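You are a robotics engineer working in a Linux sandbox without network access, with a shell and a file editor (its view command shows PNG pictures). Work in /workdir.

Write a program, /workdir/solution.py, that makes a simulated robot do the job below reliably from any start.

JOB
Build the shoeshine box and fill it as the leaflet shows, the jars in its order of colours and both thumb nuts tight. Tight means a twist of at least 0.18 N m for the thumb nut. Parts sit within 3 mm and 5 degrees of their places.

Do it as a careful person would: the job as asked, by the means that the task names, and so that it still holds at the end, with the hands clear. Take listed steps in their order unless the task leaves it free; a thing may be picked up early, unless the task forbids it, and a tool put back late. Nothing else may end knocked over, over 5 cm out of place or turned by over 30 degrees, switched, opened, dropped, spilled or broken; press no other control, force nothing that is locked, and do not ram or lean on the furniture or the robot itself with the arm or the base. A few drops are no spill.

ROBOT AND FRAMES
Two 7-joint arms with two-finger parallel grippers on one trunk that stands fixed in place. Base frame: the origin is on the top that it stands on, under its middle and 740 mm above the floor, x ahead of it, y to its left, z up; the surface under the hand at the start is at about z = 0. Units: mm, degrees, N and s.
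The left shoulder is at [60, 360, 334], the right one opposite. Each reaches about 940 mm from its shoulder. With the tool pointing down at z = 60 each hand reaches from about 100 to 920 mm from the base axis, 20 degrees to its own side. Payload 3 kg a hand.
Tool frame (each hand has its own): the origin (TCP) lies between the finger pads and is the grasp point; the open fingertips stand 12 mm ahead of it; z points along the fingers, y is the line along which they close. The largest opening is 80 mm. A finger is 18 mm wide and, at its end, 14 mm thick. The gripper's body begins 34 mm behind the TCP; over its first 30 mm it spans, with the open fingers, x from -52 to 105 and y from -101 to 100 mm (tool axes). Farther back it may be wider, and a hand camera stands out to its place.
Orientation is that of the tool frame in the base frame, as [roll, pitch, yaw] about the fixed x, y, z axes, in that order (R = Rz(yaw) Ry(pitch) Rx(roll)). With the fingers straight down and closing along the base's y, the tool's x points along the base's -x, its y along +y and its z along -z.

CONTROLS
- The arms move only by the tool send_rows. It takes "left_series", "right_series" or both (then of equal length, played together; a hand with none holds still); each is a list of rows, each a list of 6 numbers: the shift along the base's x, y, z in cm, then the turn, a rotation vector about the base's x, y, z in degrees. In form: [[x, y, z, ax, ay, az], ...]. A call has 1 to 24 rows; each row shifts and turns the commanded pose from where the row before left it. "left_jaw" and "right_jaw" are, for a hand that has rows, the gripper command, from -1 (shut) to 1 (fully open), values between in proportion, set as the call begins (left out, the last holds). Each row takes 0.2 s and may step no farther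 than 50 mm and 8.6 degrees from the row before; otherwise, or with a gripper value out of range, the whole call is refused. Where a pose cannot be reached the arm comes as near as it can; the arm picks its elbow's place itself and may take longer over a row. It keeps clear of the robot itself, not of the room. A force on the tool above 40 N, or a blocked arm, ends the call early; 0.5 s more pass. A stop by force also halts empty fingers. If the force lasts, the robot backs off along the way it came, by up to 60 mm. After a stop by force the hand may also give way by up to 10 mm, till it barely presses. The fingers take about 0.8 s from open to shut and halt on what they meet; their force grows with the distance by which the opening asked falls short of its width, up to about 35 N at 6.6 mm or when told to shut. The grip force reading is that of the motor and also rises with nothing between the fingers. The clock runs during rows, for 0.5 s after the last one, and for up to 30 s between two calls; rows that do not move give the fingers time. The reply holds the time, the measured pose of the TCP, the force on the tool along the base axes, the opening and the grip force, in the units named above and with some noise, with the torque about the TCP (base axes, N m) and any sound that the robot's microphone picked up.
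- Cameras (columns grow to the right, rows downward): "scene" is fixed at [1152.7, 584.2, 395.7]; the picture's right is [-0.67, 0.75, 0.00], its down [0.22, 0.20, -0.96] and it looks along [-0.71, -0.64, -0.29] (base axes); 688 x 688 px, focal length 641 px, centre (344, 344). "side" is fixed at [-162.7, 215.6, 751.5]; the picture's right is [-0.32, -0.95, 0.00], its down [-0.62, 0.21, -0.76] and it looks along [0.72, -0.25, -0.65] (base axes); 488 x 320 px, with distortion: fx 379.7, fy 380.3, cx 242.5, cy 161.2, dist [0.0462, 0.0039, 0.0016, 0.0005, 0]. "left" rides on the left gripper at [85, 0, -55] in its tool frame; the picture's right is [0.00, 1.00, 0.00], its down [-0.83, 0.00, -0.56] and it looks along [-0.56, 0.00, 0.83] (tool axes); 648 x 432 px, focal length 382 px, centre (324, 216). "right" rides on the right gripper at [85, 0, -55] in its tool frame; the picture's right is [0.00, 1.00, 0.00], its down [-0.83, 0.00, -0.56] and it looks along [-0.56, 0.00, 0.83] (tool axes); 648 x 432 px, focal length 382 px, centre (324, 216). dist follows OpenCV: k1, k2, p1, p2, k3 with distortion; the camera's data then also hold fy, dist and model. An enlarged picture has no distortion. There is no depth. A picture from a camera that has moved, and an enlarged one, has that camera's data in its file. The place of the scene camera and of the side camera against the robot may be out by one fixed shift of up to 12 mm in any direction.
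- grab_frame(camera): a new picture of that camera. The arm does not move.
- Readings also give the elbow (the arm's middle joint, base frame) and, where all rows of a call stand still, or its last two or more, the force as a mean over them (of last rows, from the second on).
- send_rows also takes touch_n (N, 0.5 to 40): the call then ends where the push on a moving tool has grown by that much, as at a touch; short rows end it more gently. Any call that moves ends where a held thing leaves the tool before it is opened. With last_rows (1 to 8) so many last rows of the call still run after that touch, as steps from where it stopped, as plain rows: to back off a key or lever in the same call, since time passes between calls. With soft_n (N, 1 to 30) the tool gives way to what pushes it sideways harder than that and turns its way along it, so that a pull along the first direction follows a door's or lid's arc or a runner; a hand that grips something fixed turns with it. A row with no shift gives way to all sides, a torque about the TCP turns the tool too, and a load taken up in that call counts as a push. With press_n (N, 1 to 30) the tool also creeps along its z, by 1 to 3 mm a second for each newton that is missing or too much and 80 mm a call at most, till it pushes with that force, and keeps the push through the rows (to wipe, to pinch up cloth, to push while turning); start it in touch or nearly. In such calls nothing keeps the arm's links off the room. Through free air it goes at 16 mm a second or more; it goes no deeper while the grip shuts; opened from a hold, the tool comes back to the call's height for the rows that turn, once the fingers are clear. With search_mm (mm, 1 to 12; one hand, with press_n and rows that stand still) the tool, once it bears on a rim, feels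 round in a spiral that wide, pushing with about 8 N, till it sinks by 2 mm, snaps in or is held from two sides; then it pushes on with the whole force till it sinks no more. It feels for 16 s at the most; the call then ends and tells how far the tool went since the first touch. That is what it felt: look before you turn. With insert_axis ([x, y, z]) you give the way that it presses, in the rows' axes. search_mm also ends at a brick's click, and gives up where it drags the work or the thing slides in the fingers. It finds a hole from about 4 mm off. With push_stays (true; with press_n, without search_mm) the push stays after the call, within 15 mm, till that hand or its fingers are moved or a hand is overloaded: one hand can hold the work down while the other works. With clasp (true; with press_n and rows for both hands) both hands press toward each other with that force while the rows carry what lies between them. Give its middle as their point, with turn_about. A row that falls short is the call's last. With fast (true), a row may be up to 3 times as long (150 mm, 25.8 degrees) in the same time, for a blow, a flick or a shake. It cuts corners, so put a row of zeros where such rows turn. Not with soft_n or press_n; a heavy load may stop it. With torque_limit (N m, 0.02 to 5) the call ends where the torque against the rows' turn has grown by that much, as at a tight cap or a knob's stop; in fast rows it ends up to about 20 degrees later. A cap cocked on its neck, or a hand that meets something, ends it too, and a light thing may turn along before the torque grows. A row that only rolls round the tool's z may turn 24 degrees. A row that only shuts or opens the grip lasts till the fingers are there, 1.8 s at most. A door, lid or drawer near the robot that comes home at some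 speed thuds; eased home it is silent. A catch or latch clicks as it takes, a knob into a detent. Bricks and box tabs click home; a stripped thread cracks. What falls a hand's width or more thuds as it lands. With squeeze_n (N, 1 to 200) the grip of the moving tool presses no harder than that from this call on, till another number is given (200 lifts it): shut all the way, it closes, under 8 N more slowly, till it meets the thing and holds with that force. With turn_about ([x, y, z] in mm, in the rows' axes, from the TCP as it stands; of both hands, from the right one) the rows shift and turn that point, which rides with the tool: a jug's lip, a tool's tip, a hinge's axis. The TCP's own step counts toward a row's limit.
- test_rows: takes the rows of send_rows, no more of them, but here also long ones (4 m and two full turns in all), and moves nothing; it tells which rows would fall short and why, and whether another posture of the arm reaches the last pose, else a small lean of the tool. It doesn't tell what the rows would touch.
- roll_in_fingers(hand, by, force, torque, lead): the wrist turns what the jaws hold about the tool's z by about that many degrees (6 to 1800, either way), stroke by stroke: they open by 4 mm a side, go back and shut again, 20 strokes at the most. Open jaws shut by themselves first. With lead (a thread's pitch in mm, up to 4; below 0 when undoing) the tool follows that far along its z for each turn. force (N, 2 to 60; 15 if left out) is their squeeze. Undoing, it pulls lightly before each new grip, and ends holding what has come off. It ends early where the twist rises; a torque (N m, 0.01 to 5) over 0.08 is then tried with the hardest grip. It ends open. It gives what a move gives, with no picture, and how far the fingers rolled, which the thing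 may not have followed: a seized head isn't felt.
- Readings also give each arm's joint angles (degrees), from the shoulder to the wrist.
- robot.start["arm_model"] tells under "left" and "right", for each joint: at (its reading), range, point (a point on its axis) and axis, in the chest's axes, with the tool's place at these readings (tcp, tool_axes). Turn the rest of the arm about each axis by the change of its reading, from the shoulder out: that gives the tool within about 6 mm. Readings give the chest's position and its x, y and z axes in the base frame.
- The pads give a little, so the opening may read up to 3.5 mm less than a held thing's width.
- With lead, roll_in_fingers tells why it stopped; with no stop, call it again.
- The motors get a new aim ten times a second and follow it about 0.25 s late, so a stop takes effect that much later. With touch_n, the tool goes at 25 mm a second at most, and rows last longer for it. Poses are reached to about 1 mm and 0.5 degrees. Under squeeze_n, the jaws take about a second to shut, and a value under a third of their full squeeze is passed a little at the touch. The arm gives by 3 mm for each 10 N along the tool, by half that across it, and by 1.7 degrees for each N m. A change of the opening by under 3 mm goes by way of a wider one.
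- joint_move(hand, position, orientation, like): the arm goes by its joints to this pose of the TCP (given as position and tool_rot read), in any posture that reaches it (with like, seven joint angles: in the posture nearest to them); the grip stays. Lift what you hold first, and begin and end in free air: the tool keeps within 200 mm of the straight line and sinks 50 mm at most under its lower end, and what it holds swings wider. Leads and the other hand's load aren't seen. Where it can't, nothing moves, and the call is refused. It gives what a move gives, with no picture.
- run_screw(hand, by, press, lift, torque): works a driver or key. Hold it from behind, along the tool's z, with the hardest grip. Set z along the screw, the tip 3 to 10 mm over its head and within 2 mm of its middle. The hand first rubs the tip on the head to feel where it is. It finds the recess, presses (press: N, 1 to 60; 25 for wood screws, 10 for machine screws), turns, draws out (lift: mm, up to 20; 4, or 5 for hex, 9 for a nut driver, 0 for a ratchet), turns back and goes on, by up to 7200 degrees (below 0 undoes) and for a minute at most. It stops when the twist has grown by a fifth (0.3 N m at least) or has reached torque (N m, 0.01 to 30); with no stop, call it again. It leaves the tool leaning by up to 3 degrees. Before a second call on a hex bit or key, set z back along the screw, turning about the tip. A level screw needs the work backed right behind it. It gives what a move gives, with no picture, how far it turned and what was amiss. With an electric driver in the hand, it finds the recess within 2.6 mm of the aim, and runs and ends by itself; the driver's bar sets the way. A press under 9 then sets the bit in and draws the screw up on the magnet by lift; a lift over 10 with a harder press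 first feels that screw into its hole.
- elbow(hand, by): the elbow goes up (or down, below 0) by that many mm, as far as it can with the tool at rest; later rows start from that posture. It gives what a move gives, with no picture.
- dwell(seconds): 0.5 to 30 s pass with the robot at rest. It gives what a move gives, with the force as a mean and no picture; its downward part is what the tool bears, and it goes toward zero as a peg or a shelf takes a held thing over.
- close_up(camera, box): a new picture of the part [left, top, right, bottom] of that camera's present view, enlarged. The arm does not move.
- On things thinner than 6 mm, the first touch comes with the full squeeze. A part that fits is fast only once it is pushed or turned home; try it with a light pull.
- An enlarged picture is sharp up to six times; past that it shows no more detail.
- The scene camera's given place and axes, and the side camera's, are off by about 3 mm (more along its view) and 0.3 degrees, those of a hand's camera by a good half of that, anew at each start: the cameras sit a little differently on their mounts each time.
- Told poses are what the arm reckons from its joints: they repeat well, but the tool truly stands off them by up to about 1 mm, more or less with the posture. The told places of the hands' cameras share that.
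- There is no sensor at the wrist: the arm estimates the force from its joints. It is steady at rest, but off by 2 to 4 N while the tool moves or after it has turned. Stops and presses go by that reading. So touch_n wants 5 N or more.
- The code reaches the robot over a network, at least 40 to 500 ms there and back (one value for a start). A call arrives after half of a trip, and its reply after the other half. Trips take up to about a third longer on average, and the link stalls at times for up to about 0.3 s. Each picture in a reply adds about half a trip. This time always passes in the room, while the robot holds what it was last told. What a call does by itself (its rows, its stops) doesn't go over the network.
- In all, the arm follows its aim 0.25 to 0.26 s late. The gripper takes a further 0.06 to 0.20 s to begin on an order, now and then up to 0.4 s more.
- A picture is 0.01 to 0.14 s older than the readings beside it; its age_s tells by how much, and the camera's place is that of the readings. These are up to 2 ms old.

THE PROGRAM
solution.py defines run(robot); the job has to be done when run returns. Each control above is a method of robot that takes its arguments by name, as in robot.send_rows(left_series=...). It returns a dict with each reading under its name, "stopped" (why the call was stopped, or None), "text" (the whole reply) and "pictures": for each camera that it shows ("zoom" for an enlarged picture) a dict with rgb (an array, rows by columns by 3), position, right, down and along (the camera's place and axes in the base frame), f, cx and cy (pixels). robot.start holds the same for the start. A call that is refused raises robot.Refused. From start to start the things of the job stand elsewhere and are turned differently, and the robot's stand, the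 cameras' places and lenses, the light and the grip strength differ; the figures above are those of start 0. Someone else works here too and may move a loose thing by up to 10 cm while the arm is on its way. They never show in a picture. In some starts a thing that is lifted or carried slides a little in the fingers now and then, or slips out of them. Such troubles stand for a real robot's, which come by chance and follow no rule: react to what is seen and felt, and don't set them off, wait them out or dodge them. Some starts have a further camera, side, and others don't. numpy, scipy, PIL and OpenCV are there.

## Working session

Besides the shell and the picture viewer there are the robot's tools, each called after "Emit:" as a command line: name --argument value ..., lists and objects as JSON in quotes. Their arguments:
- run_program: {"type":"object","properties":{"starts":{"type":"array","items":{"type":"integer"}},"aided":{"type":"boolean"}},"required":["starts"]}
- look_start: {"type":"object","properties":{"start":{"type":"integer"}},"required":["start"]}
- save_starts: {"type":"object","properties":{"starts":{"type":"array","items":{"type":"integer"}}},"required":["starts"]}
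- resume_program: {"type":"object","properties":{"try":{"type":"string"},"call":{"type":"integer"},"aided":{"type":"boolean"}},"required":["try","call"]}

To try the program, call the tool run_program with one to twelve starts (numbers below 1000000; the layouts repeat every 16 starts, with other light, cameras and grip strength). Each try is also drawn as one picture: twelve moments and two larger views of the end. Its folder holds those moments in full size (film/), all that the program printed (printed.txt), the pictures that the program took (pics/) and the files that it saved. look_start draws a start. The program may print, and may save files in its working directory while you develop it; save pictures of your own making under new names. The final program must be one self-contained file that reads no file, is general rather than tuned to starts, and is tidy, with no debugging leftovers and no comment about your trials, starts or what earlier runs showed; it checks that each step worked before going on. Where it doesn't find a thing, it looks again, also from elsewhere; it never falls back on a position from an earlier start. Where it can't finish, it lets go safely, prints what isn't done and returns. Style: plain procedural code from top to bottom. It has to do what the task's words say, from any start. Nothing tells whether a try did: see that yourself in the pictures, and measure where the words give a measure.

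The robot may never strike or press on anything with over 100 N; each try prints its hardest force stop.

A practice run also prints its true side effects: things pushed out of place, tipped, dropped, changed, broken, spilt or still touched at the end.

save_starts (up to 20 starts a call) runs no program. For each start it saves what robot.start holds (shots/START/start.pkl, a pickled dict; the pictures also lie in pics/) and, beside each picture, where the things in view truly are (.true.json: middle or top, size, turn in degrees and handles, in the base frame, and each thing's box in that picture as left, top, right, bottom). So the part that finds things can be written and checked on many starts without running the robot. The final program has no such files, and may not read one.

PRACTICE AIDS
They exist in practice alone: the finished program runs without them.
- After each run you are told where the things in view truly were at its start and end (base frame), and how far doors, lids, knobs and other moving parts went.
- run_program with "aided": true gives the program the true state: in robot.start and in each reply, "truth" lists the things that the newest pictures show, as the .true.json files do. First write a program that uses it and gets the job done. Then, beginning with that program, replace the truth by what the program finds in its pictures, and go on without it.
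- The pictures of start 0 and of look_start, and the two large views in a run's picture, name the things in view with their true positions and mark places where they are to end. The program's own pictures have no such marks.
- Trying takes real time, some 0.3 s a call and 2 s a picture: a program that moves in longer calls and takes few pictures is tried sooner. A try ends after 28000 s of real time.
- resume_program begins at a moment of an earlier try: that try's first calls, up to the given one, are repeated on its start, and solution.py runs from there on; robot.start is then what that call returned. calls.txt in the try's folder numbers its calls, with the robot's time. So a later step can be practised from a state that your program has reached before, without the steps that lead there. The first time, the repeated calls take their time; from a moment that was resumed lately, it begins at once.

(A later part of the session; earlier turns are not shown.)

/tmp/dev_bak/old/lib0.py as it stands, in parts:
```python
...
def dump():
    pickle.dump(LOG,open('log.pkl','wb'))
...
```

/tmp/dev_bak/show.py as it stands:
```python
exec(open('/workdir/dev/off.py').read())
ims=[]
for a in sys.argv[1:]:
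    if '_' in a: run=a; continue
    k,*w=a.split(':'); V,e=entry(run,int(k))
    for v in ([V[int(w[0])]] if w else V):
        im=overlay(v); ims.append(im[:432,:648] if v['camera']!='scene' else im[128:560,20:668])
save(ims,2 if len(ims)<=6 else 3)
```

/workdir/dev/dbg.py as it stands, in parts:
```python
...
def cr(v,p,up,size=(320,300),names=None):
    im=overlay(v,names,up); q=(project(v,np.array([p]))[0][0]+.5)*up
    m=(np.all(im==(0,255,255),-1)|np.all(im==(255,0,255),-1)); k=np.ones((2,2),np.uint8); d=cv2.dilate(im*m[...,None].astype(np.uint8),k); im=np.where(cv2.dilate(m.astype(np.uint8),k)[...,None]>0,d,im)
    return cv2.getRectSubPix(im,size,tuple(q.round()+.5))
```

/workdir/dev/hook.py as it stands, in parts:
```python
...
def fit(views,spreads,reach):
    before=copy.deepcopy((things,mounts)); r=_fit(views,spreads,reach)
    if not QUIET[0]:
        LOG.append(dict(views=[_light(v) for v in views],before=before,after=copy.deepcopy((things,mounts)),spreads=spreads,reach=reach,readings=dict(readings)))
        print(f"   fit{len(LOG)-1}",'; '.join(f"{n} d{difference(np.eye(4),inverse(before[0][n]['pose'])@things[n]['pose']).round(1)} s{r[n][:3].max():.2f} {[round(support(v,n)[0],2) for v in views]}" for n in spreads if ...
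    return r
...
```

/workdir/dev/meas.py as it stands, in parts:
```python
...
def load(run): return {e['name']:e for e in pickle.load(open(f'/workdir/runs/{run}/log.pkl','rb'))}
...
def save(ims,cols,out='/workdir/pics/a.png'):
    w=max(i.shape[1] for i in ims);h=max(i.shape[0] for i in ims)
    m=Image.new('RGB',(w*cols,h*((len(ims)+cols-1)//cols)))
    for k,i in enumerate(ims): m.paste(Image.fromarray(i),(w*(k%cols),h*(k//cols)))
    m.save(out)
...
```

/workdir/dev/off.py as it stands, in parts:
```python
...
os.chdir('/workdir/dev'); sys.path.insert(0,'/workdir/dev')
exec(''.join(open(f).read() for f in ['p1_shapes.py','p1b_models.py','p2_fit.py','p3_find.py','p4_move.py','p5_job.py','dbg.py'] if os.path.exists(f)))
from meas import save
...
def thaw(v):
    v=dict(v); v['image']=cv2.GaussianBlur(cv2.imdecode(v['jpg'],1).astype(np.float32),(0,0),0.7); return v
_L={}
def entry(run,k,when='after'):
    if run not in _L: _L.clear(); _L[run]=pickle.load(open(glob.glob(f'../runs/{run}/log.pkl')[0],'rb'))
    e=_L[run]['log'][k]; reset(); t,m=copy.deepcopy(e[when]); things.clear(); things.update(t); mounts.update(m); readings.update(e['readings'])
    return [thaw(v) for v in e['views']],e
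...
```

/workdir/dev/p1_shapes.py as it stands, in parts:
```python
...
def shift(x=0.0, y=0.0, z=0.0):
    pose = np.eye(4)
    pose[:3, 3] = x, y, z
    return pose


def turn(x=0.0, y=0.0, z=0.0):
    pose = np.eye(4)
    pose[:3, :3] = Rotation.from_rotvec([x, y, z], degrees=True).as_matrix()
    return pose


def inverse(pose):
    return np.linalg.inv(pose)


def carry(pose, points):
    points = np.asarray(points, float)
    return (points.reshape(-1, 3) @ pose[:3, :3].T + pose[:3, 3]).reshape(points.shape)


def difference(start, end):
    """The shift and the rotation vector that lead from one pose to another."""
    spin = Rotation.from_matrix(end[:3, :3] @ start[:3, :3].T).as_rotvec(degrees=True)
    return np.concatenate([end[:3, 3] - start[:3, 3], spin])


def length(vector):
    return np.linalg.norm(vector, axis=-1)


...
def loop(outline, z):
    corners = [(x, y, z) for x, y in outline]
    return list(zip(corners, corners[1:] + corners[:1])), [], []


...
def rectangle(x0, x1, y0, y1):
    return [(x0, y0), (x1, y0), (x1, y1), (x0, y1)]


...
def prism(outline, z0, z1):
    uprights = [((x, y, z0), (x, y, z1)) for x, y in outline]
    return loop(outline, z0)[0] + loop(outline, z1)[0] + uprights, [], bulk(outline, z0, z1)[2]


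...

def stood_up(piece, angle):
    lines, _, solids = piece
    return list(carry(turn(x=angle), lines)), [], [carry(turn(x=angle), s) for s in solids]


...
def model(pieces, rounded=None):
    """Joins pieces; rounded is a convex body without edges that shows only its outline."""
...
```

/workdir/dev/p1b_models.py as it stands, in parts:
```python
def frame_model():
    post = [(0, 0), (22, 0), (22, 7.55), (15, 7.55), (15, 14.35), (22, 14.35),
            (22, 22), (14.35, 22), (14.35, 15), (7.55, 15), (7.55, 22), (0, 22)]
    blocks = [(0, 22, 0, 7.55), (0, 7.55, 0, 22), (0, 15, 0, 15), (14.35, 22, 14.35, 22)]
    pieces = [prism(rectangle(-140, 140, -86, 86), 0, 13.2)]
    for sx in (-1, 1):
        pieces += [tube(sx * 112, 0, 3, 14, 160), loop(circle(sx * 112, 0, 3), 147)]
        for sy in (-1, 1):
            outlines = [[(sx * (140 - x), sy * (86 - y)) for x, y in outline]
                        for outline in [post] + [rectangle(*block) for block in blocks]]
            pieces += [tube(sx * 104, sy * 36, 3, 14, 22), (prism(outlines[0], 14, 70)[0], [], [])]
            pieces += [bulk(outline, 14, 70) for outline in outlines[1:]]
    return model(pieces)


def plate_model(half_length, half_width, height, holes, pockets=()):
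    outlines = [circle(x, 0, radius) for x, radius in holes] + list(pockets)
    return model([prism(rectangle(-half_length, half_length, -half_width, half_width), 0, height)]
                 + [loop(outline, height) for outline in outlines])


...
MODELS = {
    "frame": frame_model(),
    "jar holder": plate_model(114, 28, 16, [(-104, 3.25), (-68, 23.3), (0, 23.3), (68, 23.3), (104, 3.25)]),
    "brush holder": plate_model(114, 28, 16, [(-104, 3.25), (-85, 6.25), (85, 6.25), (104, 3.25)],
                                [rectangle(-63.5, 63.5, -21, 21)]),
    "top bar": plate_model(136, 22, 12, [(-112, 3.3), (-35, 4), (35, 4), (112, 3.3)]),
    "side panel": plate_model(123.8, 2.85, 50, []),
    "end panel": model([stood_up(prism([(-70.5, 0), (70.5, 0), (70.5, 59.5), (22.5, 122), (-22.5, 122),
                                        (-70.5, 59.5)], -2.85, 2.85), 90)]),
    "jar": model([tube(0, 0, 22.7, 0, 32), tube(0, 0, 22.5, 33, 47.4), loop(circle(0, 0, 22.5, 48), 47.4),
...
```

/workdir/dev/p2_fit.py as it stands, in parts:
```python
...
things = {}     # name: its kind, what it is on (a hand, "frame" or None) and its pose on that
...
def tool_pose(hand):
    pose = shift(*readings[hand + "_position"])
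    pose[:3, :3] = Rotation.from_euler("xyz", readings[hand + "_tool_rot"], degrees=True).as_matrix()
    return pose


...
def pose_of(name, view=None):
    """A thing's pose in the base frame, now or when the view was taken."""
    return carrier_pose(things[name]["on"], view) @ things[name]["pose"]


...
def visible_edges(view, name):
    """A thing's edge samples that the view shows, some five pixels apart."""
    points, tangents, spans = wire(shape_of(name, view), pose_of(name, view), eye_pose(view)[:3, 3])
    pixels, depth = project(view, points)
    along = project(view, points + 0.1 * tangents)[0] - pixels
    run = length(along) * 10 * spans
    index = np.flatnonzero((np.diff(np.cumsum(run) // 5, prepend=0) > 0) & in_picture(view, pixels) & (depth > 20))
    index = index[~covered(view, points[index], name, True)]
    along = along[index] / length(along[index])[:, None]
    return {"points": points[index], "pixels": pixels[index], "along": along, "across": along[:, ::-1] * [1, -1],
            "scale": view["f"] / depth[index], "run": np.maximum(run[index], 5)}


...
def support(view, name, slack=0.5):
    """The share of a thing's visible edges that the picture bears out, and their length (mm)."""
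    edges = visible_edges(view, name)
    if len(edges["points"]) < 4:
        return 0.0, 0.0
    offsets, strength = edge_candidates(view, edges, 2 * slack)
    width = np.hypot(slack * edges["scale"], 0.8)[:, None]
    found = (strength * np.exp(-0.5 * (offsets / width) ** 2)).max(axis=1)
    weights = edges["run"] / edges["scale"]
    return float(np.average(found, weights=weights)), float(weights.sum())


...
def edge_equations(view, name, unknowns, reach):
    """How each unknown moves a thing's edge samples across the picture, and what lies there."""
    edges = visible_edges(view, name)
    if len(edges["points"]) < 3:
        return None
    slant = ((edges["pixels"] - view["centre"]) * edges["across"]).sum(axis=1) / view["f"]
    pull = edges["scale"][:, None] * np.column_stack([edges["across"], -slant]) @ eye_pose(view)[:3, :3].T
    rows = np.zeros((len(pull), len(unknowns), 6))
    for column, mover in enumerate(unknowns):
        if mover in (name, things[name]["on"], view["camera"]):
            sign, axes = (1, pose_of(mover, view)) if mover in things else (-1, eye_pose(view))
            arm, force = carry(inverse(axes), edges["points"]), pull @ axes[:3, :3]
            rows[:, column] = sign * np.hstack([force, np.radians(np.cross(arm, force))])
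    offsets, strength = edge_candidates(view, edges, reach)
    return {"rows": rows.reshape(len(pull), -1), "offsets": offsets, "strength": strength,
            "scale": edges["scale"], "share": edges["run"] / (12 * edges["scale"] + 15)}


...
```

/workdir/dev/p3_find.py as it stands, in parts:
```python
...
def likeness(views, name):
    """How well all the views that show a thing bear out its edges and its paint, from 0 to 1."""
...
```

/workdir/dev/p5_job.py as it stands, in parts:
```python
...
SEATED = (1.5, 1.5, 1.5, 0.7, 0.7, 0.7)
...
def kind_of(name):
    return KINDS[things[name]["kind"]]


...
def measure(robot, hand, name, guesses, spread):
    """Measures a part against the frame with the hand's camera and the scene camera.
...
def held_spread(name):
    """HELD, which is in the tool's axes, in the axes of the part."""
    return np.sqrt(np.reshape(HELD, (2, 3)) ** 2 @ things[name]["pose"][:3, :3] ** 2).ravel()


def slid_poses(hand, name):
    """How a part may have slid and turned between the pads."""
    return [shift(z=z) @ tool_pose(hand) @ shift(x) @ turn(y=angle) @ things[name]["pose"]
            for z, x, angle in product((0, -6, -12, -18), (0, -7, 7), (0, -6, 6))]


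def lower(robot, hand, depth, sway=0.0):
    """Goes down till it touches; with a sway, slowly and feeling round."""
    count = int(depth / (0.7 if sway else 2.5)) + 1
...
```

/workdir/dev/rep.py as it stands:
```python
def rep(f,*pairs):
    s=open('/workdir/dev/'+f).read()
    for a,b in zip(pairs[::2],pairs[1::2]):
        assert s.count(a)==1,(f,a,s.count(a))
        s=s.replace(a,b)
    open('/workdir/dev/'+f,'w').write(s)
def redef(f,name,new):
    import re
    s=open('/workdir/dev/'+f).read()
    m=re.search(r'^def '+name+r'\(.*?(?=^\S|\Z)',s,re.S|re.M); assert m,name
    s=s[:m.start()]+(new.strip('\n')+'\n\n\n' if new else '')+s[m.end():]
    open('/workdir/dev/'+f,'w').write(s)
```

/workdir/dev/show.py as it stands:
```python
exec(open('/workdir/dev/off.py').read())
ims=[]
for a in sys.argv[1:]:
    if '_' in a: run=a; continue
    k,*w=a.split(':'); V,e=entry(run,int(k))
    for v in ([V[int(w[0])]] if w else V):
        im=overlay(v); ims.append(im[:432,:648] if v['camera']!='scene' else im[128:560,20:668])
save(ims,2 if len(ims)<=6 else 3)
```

View /workdir/pics/a.png

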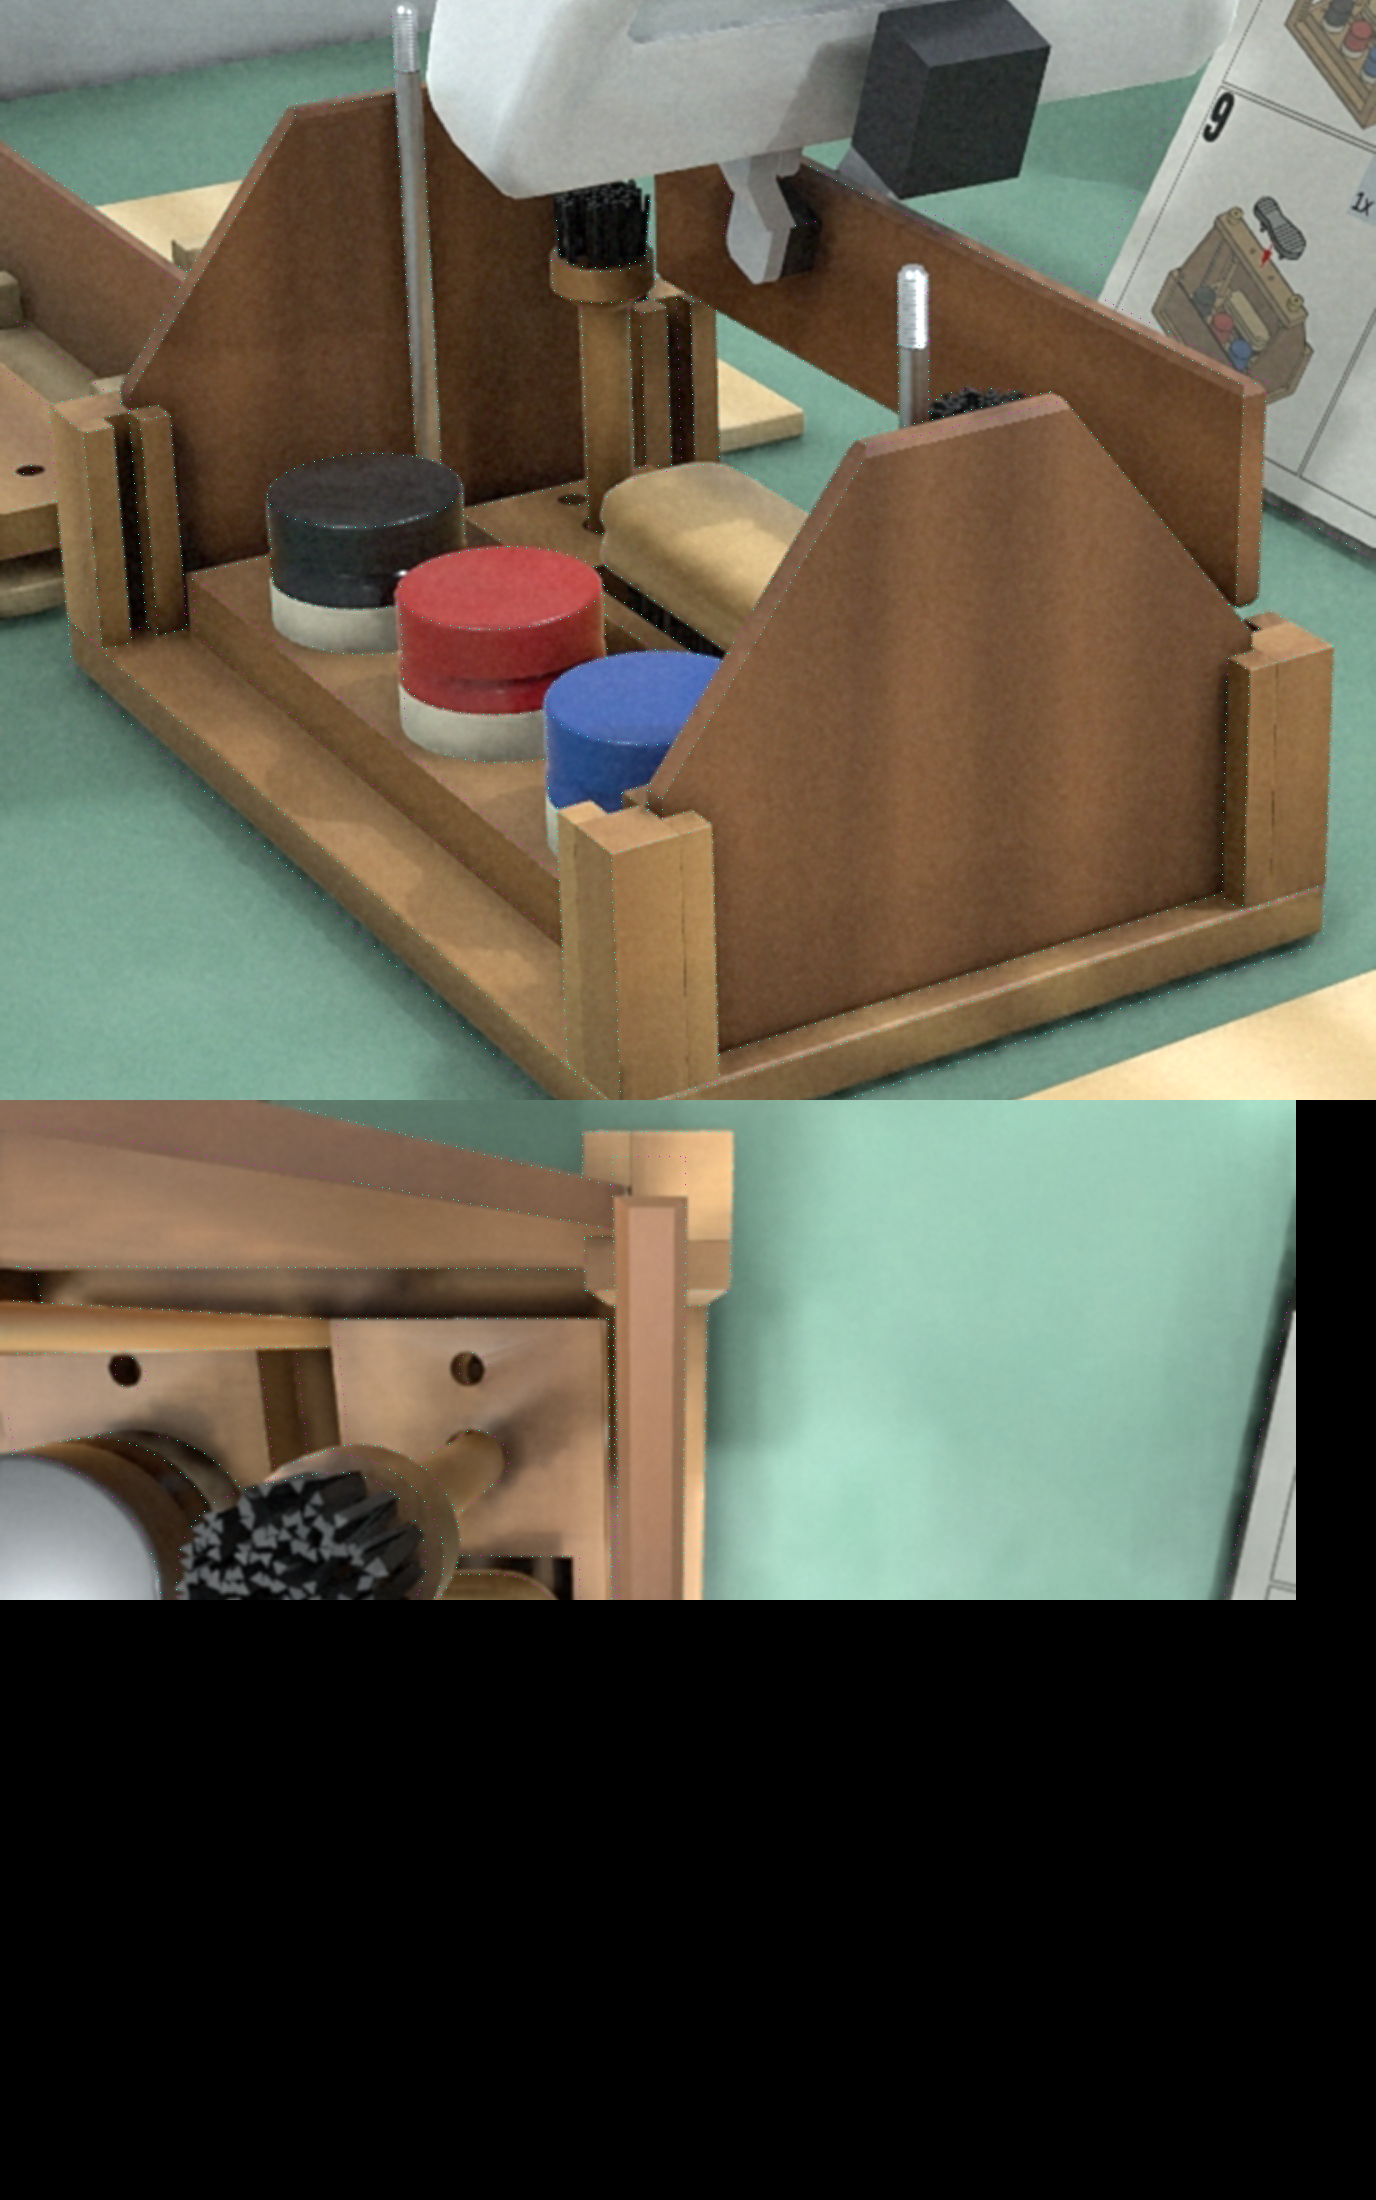

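```bash
cd /workdir/dev; export OMP_NUM_THREADS=1 OPENBLAS_NUM_THREADS=1
cat > /tmp/v.py <<'E'
exec(open('/workdir/dev/off.py').read())
def bev():
    rings=[(rectangle(-124+c,124-c,-3+c,3-c),z) for c,z in((1,0),(0,1),(0,49),(1,50))]
    return model([(prism(rings[1][0],1,49)[0],[],[[(x,y,z) for o,z in rings for x,y in o]]),loop(*rings[0]),loop(*rings[3])])
old=MODELS['side panel']
n='first side panel'
for M in(old,bev()):
  MODELS['side panel']=M
  for k in (198,202,218):
    V,e=entry('015_start30',k)
    G=things[n]['grip']['pose']; d=difference(np.eye(4),things[n]['pose']@G); print(k,'logged',d, likeness(V,n))
    base=shift(d[0],0,d[2])@turn(y=d[4])@inverse(G)
    for dx in(-4,-2,0):
        things[n]['pose']=base@shift(dx)
        fit(V,{n:held_spread(n)},3)
        print('  ',dx,difference(np.eye(4),things[n]['pose']@G),round(likeness(V,n),2),[round(support(v,n,.2)[0],2) for v in V],carry(inverse(pose_of('frame'))@pose_of(n),[(-124,0,0),(124,0,0)]).ravel())
E
python3 /tmp/v.py | tr -s ' '
```

```text
198 logged [-2.74 1.01 -3.92 -0.17 0.16 -0.18] 0.7882449553885635
 -4 [-3.34 0.88 -4.3 0. 0.12 -0.01] 0.78 [0.87, 0.73] [ 127.78 74.68 153.62 -120.22 74.61 153.94]
 -2 [-3.3 0.89 -4.28 -0.01 0.13 -0.02] 0.78 [0.86, 0.73] [ 127.73 74.71 153.59 -120.27 74.61 153.95]
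 0 [-3.01 0.95 -4.11 -0.09 0.15 -0.1 ] 0.79 [0.85, 0.74] [ 127.38 75. 153.45 -120.61 74.69 153.92]
202 logged [-0.36 0.95 -4.14 -0.21 0.56 -0.57] 0.696502008511636
 -4 [-3.33 0.42 -5.64 -0.02 0.41 0.16] 0.73 [0.83, 0.67] [ 125.82 73.68 76.14 -122.18 74.01 77.57]
 -2 [-3.31 0.43 -5.63 -0.01 0.46 0.15] 0.73 [0.83, 0.67] [ 125.77 73.7 76. -122.22 74. 77.62]
 0 [-2.77 0.54 -5.34 -0.2 0.26 0.01] 0.73 [0.82, 0.72] [ 125.3 74.18 76.49 -122.7 74.16 77.27]
218 logged [-1.67 0.84 -5.12 -0.25 -4.1 -0.35] 0.7329936938424741
 -4 [-3.18 0.52 -6.22 0.15 -4.16 0.14] 0.73 [0.82, 0.69] [ 124.68 74.25 74.98 -123.32 74.61 76.31]
 -2 [-3.01 0.56 -6.12 0.16 -4.13 0.11] 0.73 [0.82, 0.69] [ 124.46 74.4 74.87 -123.53 74.6 76.33]
 0 [-1.84 0.77 -5.38 0.11 -3.98 -0.19] 0.73 [0.85, 0.67] [ 122.98 75.49 74.23 -125.01 74.58 76.34]
198 logged [-2.74 1.01 -3.92 -0.17 0.16 -0.18] 0.6547871968376276
 -4 [-3.72 0.81 -3.92 0.14 0.03 0.12] 0.74 [0.67, 0.78] [ 128.07 74.26 153.39 -119.93 74.51 153.34]
 -2 [-3.71 0.81 -3.91 0.14 0.03 0.12] 0.74 [0.67, 0.78] [ 128.05 74.28 153.38 -119.95 74.51 153.34]
 0 [-3.69 0.82 -3.9 0.13 0.03 0.11] 0.74 [0.67, 0.78] [ 128.04 74.29 153.38 -119.96 74.52 153.33]
202 logged [-0.36 0.95 -4.14 -0.21 0.56 -0.57] 0.6055903208875684
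 -4 [-3.51 0.43 -4.89 -0.25 0.15 0.13] 0.69 [0.63, 0.77] [ 125.92 73.67 76.16 -122.08 74.22 76.44]
 -2 [-3.49 0.43 -4.87 -0.27 0.14 0.12] 0.69 [0.63, 0.77] [ 125.9 73.7 76.18 -122.09 74.23 76.42]
 0 [-2.83 0.55 -4.53 -0.29 0.21 -0.02] 0.68 [0.63, 0.76] [ 125.11 74.26 75.87 -122.89 74.23 76.42]
218 logged [-1.67 0.84 -5.12 -0.25 -4.1 -0.35] 0.6155306640589175
 -4 [-3.36 0.55 -5.41 -0.01 -4.28 0.1 ] 0.67 [0.65, 0.77] [ 124.59 74.32 74.53 -123.4 74.77 75.34]
 -2 [-3.33 0.55 -5.41 0.05 -4.26 0.11] 0.67 [0.65, 0.77] [ 124.55 74.32 74.49 -123.44 74.71 75.37]
 0 [-1.74 0.81 -4.56 0.26 -3.99 -0.2 ] 0.64 [0.65, 0.75] [ 122.56 75.61 73.56 -125.42 74.43 75.61]
```

```bash
cd /workdir/dev; export OMP_NUM_THREADS=1 OPENBLAS_NUM_THREADS=1; rm -rf /tmp/dev_bak; cp -r /workdir/dev /tmp/dev_bak
cat > /tmp/v.py <<'E'
exec(open('/workdir/dev/off.py').read())
ims=[]
for k,n,ps in ((179,'first end panel',[(60,0,72),(22,0,122),(70,0,5)]),(255,'top bar',[(112,15,12),(136,0,6),(-136,0,6)])):
    V,e=entry('015_start30',k); n=list(e['spreads'])[0]; print(n); P=pose_of(n)
    ims+=[cr(V[0],carry(P,ps[0]),3,(400,300)),cr(V[1],carry(P,ps[1]),4,(400,300)),cr(V[1],carry(P,ps[2]),4,(400,300))]
save(ims,3)
E
python3 /tmp/v.py | tr -s ' '
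```

```text
frame
top bar
```

View /workdir/pics/a.png

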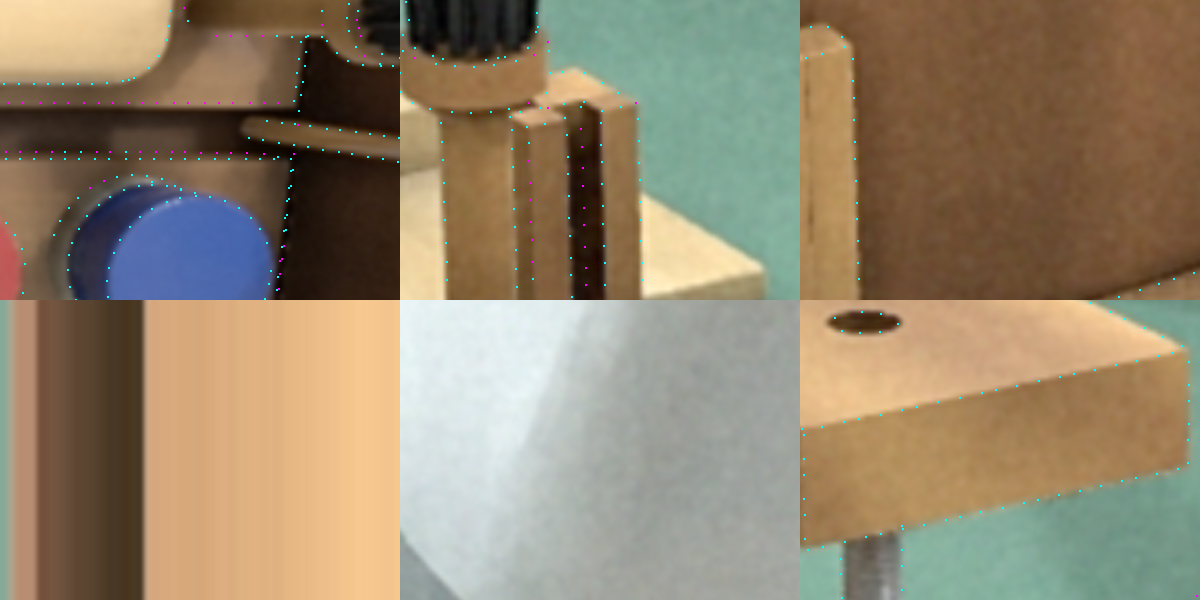

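```bash
cd /workdir/dev; export OMP_NUM_THREADS=1 OPENBLAS_NUM_THREADS=1; grep -h "sits(.*holder" ../runs/015*/trace.txt | tr -s ' ' | sort | cut -c 4-; grep -h "first end panel on right" ../runs/015_start30/trace.txt
cat > /tmp/v.py <<'E'
exec(open('/workdir/dev/off.py').read())
ims=[]
V,e=entry('015_start30',0); k=[k for k,e in enumerate(_L['015_start30']['log']) if e.get('name')=='first end panel' and e['after'][0][e['name']]['on']=='right'][1]
V,e=entry('015_start30',k+1); P=pose_of('first end panel')
ims+=[cr(V[0],carry(P,(22,0,122)),3,(400,300)),cr(V[1],carry(P,(22,0,122)),5,(400,300)),cr(V[1],carry(P,(70,0,5)),5,(400,300))]
ims+=[cr(V[0],carry(P,(70,0,60)),4,(400,300)),cr(V[1],carry(P,(-70,0,60)),5,(400,300)),cr(V[1],carry(P,(-70,0,5)),5,(400,300))]
save(ims,3)
E
python3 /tmp/v.py | tr -s ' '
```

```text
sits(brush holder)=True[ 0.1 0.8 -0.1 0. -0.1 0. ]
sits(brush holder)=True[-0.1 0.6 -0. -0. -0. -0. ]
sits(brush holder)=True[-0.3 0.6 -0.1 0.1 -0. -0. ]
sits(brush holder)=True[-0.6 0.8 0.1 0.4 -0. 0.1]
sits(brush holder)=True[-0.7 0.6 -0.1 -0.1 -0. 0. ]
sits(brush holder)=True[-0.7 1.1 -0.3 0.3 0. 0.1]
sits(jar holder)=True[ 0.4 -0.6 -0.1 0.1 -0. -0. ]
sits(jar holder)=True[ 0.5 -0.1 -0.1 0. -0.1 0. ]
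sits(jar holder)=True[ 0.5 0.5 -0. 0.1 -0. -0. ]
sits(jar holder)=True[-0.3 -0.5 0. -0. -0. -0.1]
sits(jar holder)=True[-0.5 -0.1 0.1 0.1 -0.1 0.2]
sits(jar holder)=True[-0.5 -0.2 0.1 0. -0. 0.1]
   best162 first end panel on right L=0.85 d[-0.4  0.6 -0.2 -0.2  0.1 -0. ] at [488.  35. 180.] lean 0
   best166 first end panel on right L=0.84 d[ 0.4 -0.2  0.3  0.2 -0.1 -0.1] at [486.  37.  76.] lean 0
   best170 first end panel on right L=0.83 d[ 0.1  0.  -0.1  0.   0.   0.1] at [486.  37.  60.] lean 0
```

View /workdir/pics/a.png

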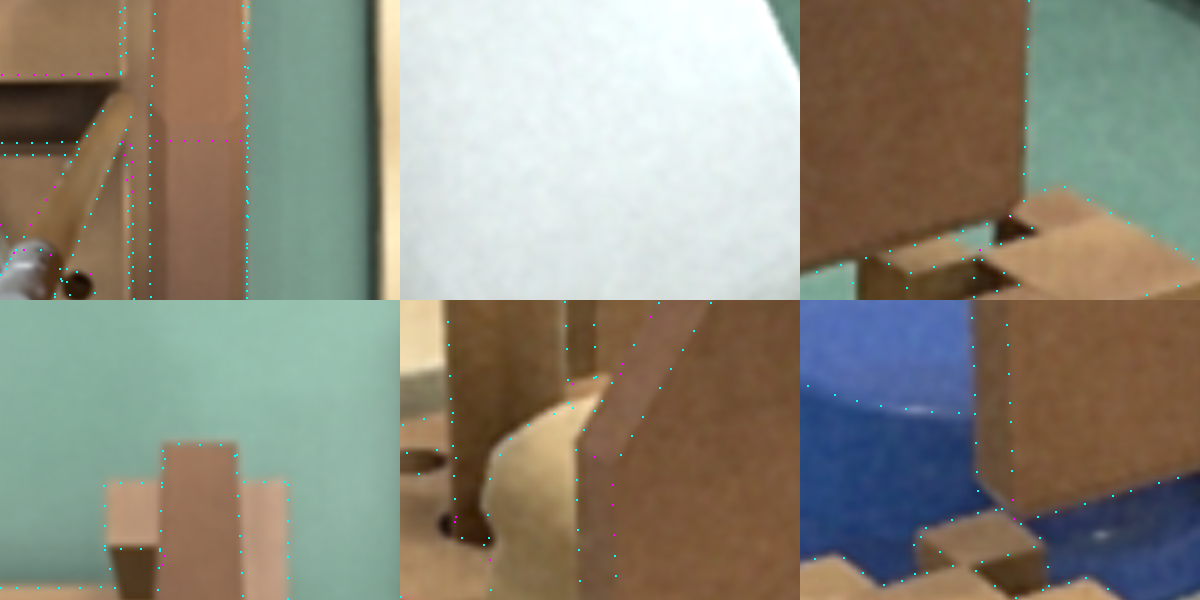

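```bash
cd /workdir/dev; export OMP_NUM_THREADS=1 OPENBLAS_NUM_THREADS=1
cat > t_replay.py <<'E'
# replays all measure() calls of the runs; prints per kind how steady the in-hand pose is
D=__import__('sys').argv[1]
exec(open('/workdir/dev/off.py').read().replace("exec(''.join(open(f)","exec(''.join(open(D+'/'+f)"))
_sl=slid_poses
def slid_poses(h,n):
    p=_sl(h,n); return p[:1]+[q for q in p[1:] if abs(q[2,3]-p[0][2,3])<4 and length(difference(q,p[0])[3:])<1]
out=[]
for run in sys.argv[3:]:
    V,e=entry(run,0); log=_L[run]['log']; last=None
    for k,e in enumerate(log):
        if 'name' not in e or e['views'][-1]['camera']!='scene': 
            if 'name' in e: last=None
            continue
        j=k-1
        while len(log[j]['views'])!=1: j-=1
        n=e['name']; V=[thaw(v) for v in e['views']]; entry(run,j,'before'); h=V[0]['camera']
        snap=lambda r,c:V[0]; zoom=lambda r,c,p:V[1]
        if things[n]['on']==h:
            if last is not None: things[n]['pose']=last[0]
            cnt=last[1]+1 if last else 0
            s=measure(None,h,n,slid_poses(h,n),held_spread(n)); P=things[n]['pose']; ends=kind_of(n)['ends']
            d=np.abs(carry(inverse(last[0])@P,ends)-ends).max(0) if last else np.zeros(3)
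            out.append((run,k,n,cnt,s,d)); last=(P,cnt)
        else:
            place=inverse(log[j]['before'][0]['frame']['pose'])@e['poses'][0]
            s=measure(None,h,n,e['poses'],SEATED); last=None
            out.append((run,k,n,'S',s,difference(np.eye(4),inverse(place)@things[n]['pose'])))
pickle.dump(out,open(sys.argv[2],'wb'))
E
cat > t_sum.py <<'E'
import pickle,sys,numpy as np
np.set_printoptions(suppress=True,precision=1,linewidth=200)
O=[pickle.load(open(f,'rb')) for f in sys.argv[1:]]
for kind in ['jar holder','brush holder','jar','brush','dauber','end panel','side panel','top bar','nut','footrest']:
    print(kind)
    for o in O:
        o=[r for r in o if r[2].endswith(kind)]
        d=np.array([r[5] for r in o if r[3]==1]); s=np.array([r[4] or 0 for r in o if r[3]!='S']); S=np.array([r[5] for r in o if r[3]=='S']); ss=np.array([r[4] or 0 for r in o if r[3]=='S'])
        print(f'   held L {s.min():.2f} {s.mean():.2f} mean',d.mean(0),'max',d.max(0),f'seat L {ss.min():.2f} {ss.mean():.2f}',np.abs(S).max(0)[:5])
E
python3 - <<'E'
from rep import *
rep('p1_shapes.py','''def stood_up(''','''def board(outlines):
    """An upright board with a bevel round its top and its foot; outlines are (half length, half width, height)."""
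    rings = [np.add(outlines[0], (-1, -1, -1)), *outlines, np.add(outlines[-1], (-1, -1, 1))]
    corners = np.array([[(*corner, z) for corner in rectangle(-x, x, -y, y)] for x, y, z in rings])
    lines = [line for k in (0, 1, -2, -1) for line in zip(corners[k], np.roll(corners[k], 1, axis=0))]
    return lines + list(zip(corners[1:-2].reshape(-1, 3), corners[2:-1].reshape(-1, 3))), [], [corners.reshape(-1, 3)]


def stood_up(''')
rep('p1b_models.py','prism(rectangle(-140, 140, -86, 86), 0, 13.2)','board([(140, 86, 1), (140, 86, 13)])',
'plate_model(123.8, 2.85, 50, [])','model([board([(124, 3, 1), (124, 3, 49)])])',
'''model([stood_up(prism([(-70.5, 0), (70.5, 0), (70.5, 59.5), (22.5, 122), (-22.5, 122),
                                        (-70.5, 59.5)], -2.85, 2.85), 90)])''','model([board([(70.5, 3, 1), (70.5, 3, 60), (24.5, 3, 121)])])')
rep('p2_fit.py','''    return {"points": points[index], "pixels": pixels[index], "along": along, "across": along[:, ::-1] * [1, -1],
            "scale": view["f"] / depth[index], "run": np.maximum(run[index], 5)}
''','''    scale = view["f"] / depth[index]
    extent = np.maximum(run[index], 5) / scale
    alike = np.square(np.square(np.square(along @ along.T))) @ extent
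    return {"points": points[index], "pixels": pixels[index], "along": along, "across": along[:, ::-1] * [1, -1],
            "scale": scale, "extent": extent, "worth": extent * np.sqrt(60 / (alike + 8))}
''','''"""A thing's edge samples that the view shows, some five pixels apart."""''','''"""A thing's edge samples that the view shows, some five pixels apart; those of a rare direction are worth more."""''',
'''    weights = edges["run"] / edges["scale"]
    return float(np.average(found, weights=weights)), float(weights.sum())''','''    return float(np.average(found, weights=edges["worth"])), float(edges["extent"].sum())''',
'edges["run"] / (12 * edges["scale"] + 15)','edges["worth"] / (12 + 15 / edges["scale"])')
redef('p5_job.py','slid_poses','''
def slid_poses(hand, name):
    """How a part may have slid and turned between the pads, beginning with how it was last seen there."""
    gripped = inverse(things[name]["grip"]["pose"])
    across, _, along, _, swing, _ = difference(np.eye(4), things[name]["pose"] @ inverse(gripped))
    return [shift(z=z) @ tool_pose(hand) @ shift(across + x, 0, along) @ turn(y=swing + angle) @ gripped
            for z, x, angle in product((0, -6, -12, -18), (0, -5, 5), (0, -6, 6))]
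''')
E
R="015_start21 015_start25 015_start27 015_start28 015_start29 015_start30"
(python3 t_replay.py /tmp/dev_bak /tmp/r0 $R & python3 t_replay.py /workdir/dev /tmp/r1 $R; wait); python3 t_sum.py /tmp/r0 /tmp/r1
```

```text
jar holder
   held L 0.45 0.65 mean [0.4 0.3 0.7] max [1.3 0.6 1.2] seat L 0.83 0.88 [0.5 0.6 0.1 0.1 0.1]
   held L 0.41 0.67 mean [0.3 0.9 1.1] max [0.9 2.1 2.2] seat L 0.82 0.89 [0.9 0.9 0.6 0.2 0.2]
brush holder
   held L 0.80 0.87 mean [0.2 0.5 0.6] max [0.8 0.9 1.2] seat L 0.73 0.82 [0.7 1.1 0.3 0.4 0.1]
   held L 0.59 0.87 mean [0.3 0.5 0.4] max [0.8 0.9 0.8] seat L 0.73 0.83 [0.6 0.9 0.2 0.2 0. ]
jar
   held L 0.71 0.79 mean [0.2 0.3 0.5] max [0.5 0.7 1.1] seat L 0.67 0.80 [1.3 1.1 0.6 0.6 0.5]
   held L 0.71 0.79 mean [0.3 0.3 0.6] max [0.7 0.7 1.2] seat L 0.68 0.80 [1.2 1.1 0.5 0.7 0.6]
brush
   held L 0.72 0.84 mean [0.2 0.4 0.6] max [0.7 0.7 1.2] seat L 0.79 0.87 [0.8 0.7 1.2 0.7 0.5]
   held L 0.71 0.83 mean [0.2 0.4 0.5] max [0.7 1.  1. ] seat L 0.83 0.86 [0.9 0.7 1.  0.8 0.6]
dauber
   held L 0.71 0.79 mean [0.4 0.3 0.3] max [1.3 0.6 0.6] seat L 0.52 0.64 [1.2 1.6 1.3 0.7 0.8]
   held L 0.71 0.78 mean [0.5 0.3 0.3] max [3.  0.6 1. ] seat L 0.52 0.63 [1.7 1.5 1.2 0.6 1. ]
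end panel
   held L 0.64 0.78 mean [0.3 0.5 0.7] max [0.7 1.3 2. ] seat L 0.53 0.60 [1.1 0.4 0.6 0.5 0.4]
   held L 0.59 0.71 mean [0.2 0.4 0.7] max [0.4 1.2 1.6] seat L 0.53 0.60 [1.2 0.3 1.2 0.3 0.7]
side panel
   held L 0.39 0.71 mean [1.1 0.6 2. ] max [ 2.6  1.4 10.6] seat L 0.50 0.57 [1.8 0.7 1.5 1.3 1.1]
   held L 0.35 0.67 mean [0.7 0.4 1.5] max [1.7 0.9 8.8] seat L 0.53 0.62 [2.5 0.9 0.7 0.7 0.3]
top bar
   held L 0.74 0.91 mean [0.5 0.3 0.6] max [1.4 0.5 0.8] seat L 0.80 0.84 [ 0.6  0.4 10.   0.4  0.1]
   held L 0.71 0.82 mean [0.5 0.3 0.7] max [1.1 0.5 1.8] seat L 0.84 0.86 [ 0.7  0.5 10.2  0.5  0.2]
nut
   held L 0.65 0.81 mean [0.3 0.2 0.2] max [0.6 0.6 0.4] seat L 0.68 0.72 [0.9 0.4 6.1 0.4 0.4]
   held L 0.69 0.80 mean [0.6 0.3 0.4] max [2.  0.6 0.9] seat L 0.68 0.73 [0.6 0.3 6.2 0.4 0.6]
footrest
   held L 0.75 0.83 mean [0.2 0.4 0.4] max [0.4 0.8 0.8] seat L 0.77 0.83 [0.9 0.5 0.3 0.2 0.1]
   held L 0.66 0.72 mean [0.7 0.5 0.8] max [1.6 0.9 1.6] seat L 0.76 0.82 [1.  0.4 0.2 0.4 0.2]
```

```bash
cd /workdir/dev; export OMP_NUM_THREADS=1 OPENBLAS_NUM_THREADS=1
cat > /tmp/v.py <<'E'
exec(open('/workdir/dev/off.py').read())
o=pickle.load(open('/tmp/r1','rb')); o0=pickle.load(open('/tmp/r0','rb'))
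for r,q in zip(o,o0):
    if r[3] in(0,1) and 'side' not in r[2] and (r[4]<.6 or r[5].max()>1.5): print(r[0][-2:],*r[1:4],round(r[4],2),r[5],'old',round(q[4],2),q[5])
E
python3 /tmp/v.py | tr -s ' '; python3 show.py 015_start30 28 24 015_start29 24
```

```text
21 156 second dauber 1 0.72 [2.99 0.25 0.29] old 0.74 [0.33 0.46 0.06]
25 25 jar holder 1 0.64 [0.17 2.14 2.24] old 0.6 [0.35 0.29 0.62]
25 37 brush holder 0 0.59 [0. 0. 0.] old 0.85 [0. 0. 0.]
25 293 footrest 1 0.73 [1.56 0.32 1.35] old 0.86 [0.36 0.43 0.82]
27 25 jar holder 1 0.56 [0.4 0.94 1.72] old 0.56 [1.26 0.05 0.71]
28 187 second end panel 1 0.7 [0.43 0.24 1.59] old 0.73 [0.73 0.25 0.91]
28 259 first nut 1 0.79 [1.96 0.46 0.9 ] old 0.82 [0.2 0.07 0.29]
29 25 jar holder 1 0.64 [0.85 1.31 1.51] old 0.62 [0.41 0.55 0.49]
29 240 top bar 1 0.89 [1.07 0.53 1.83] old 0.93 [0.05 0.03 0.83]
30 25 jar holder 1 0.46 [0.18 0.57 0.19] old 0.58 [0.22 0.57 1.24]
30 326 footrest 1 0.67 [0.58 0.66 1.6 ] old 0.8 [0.25 0.22 0.38]
```

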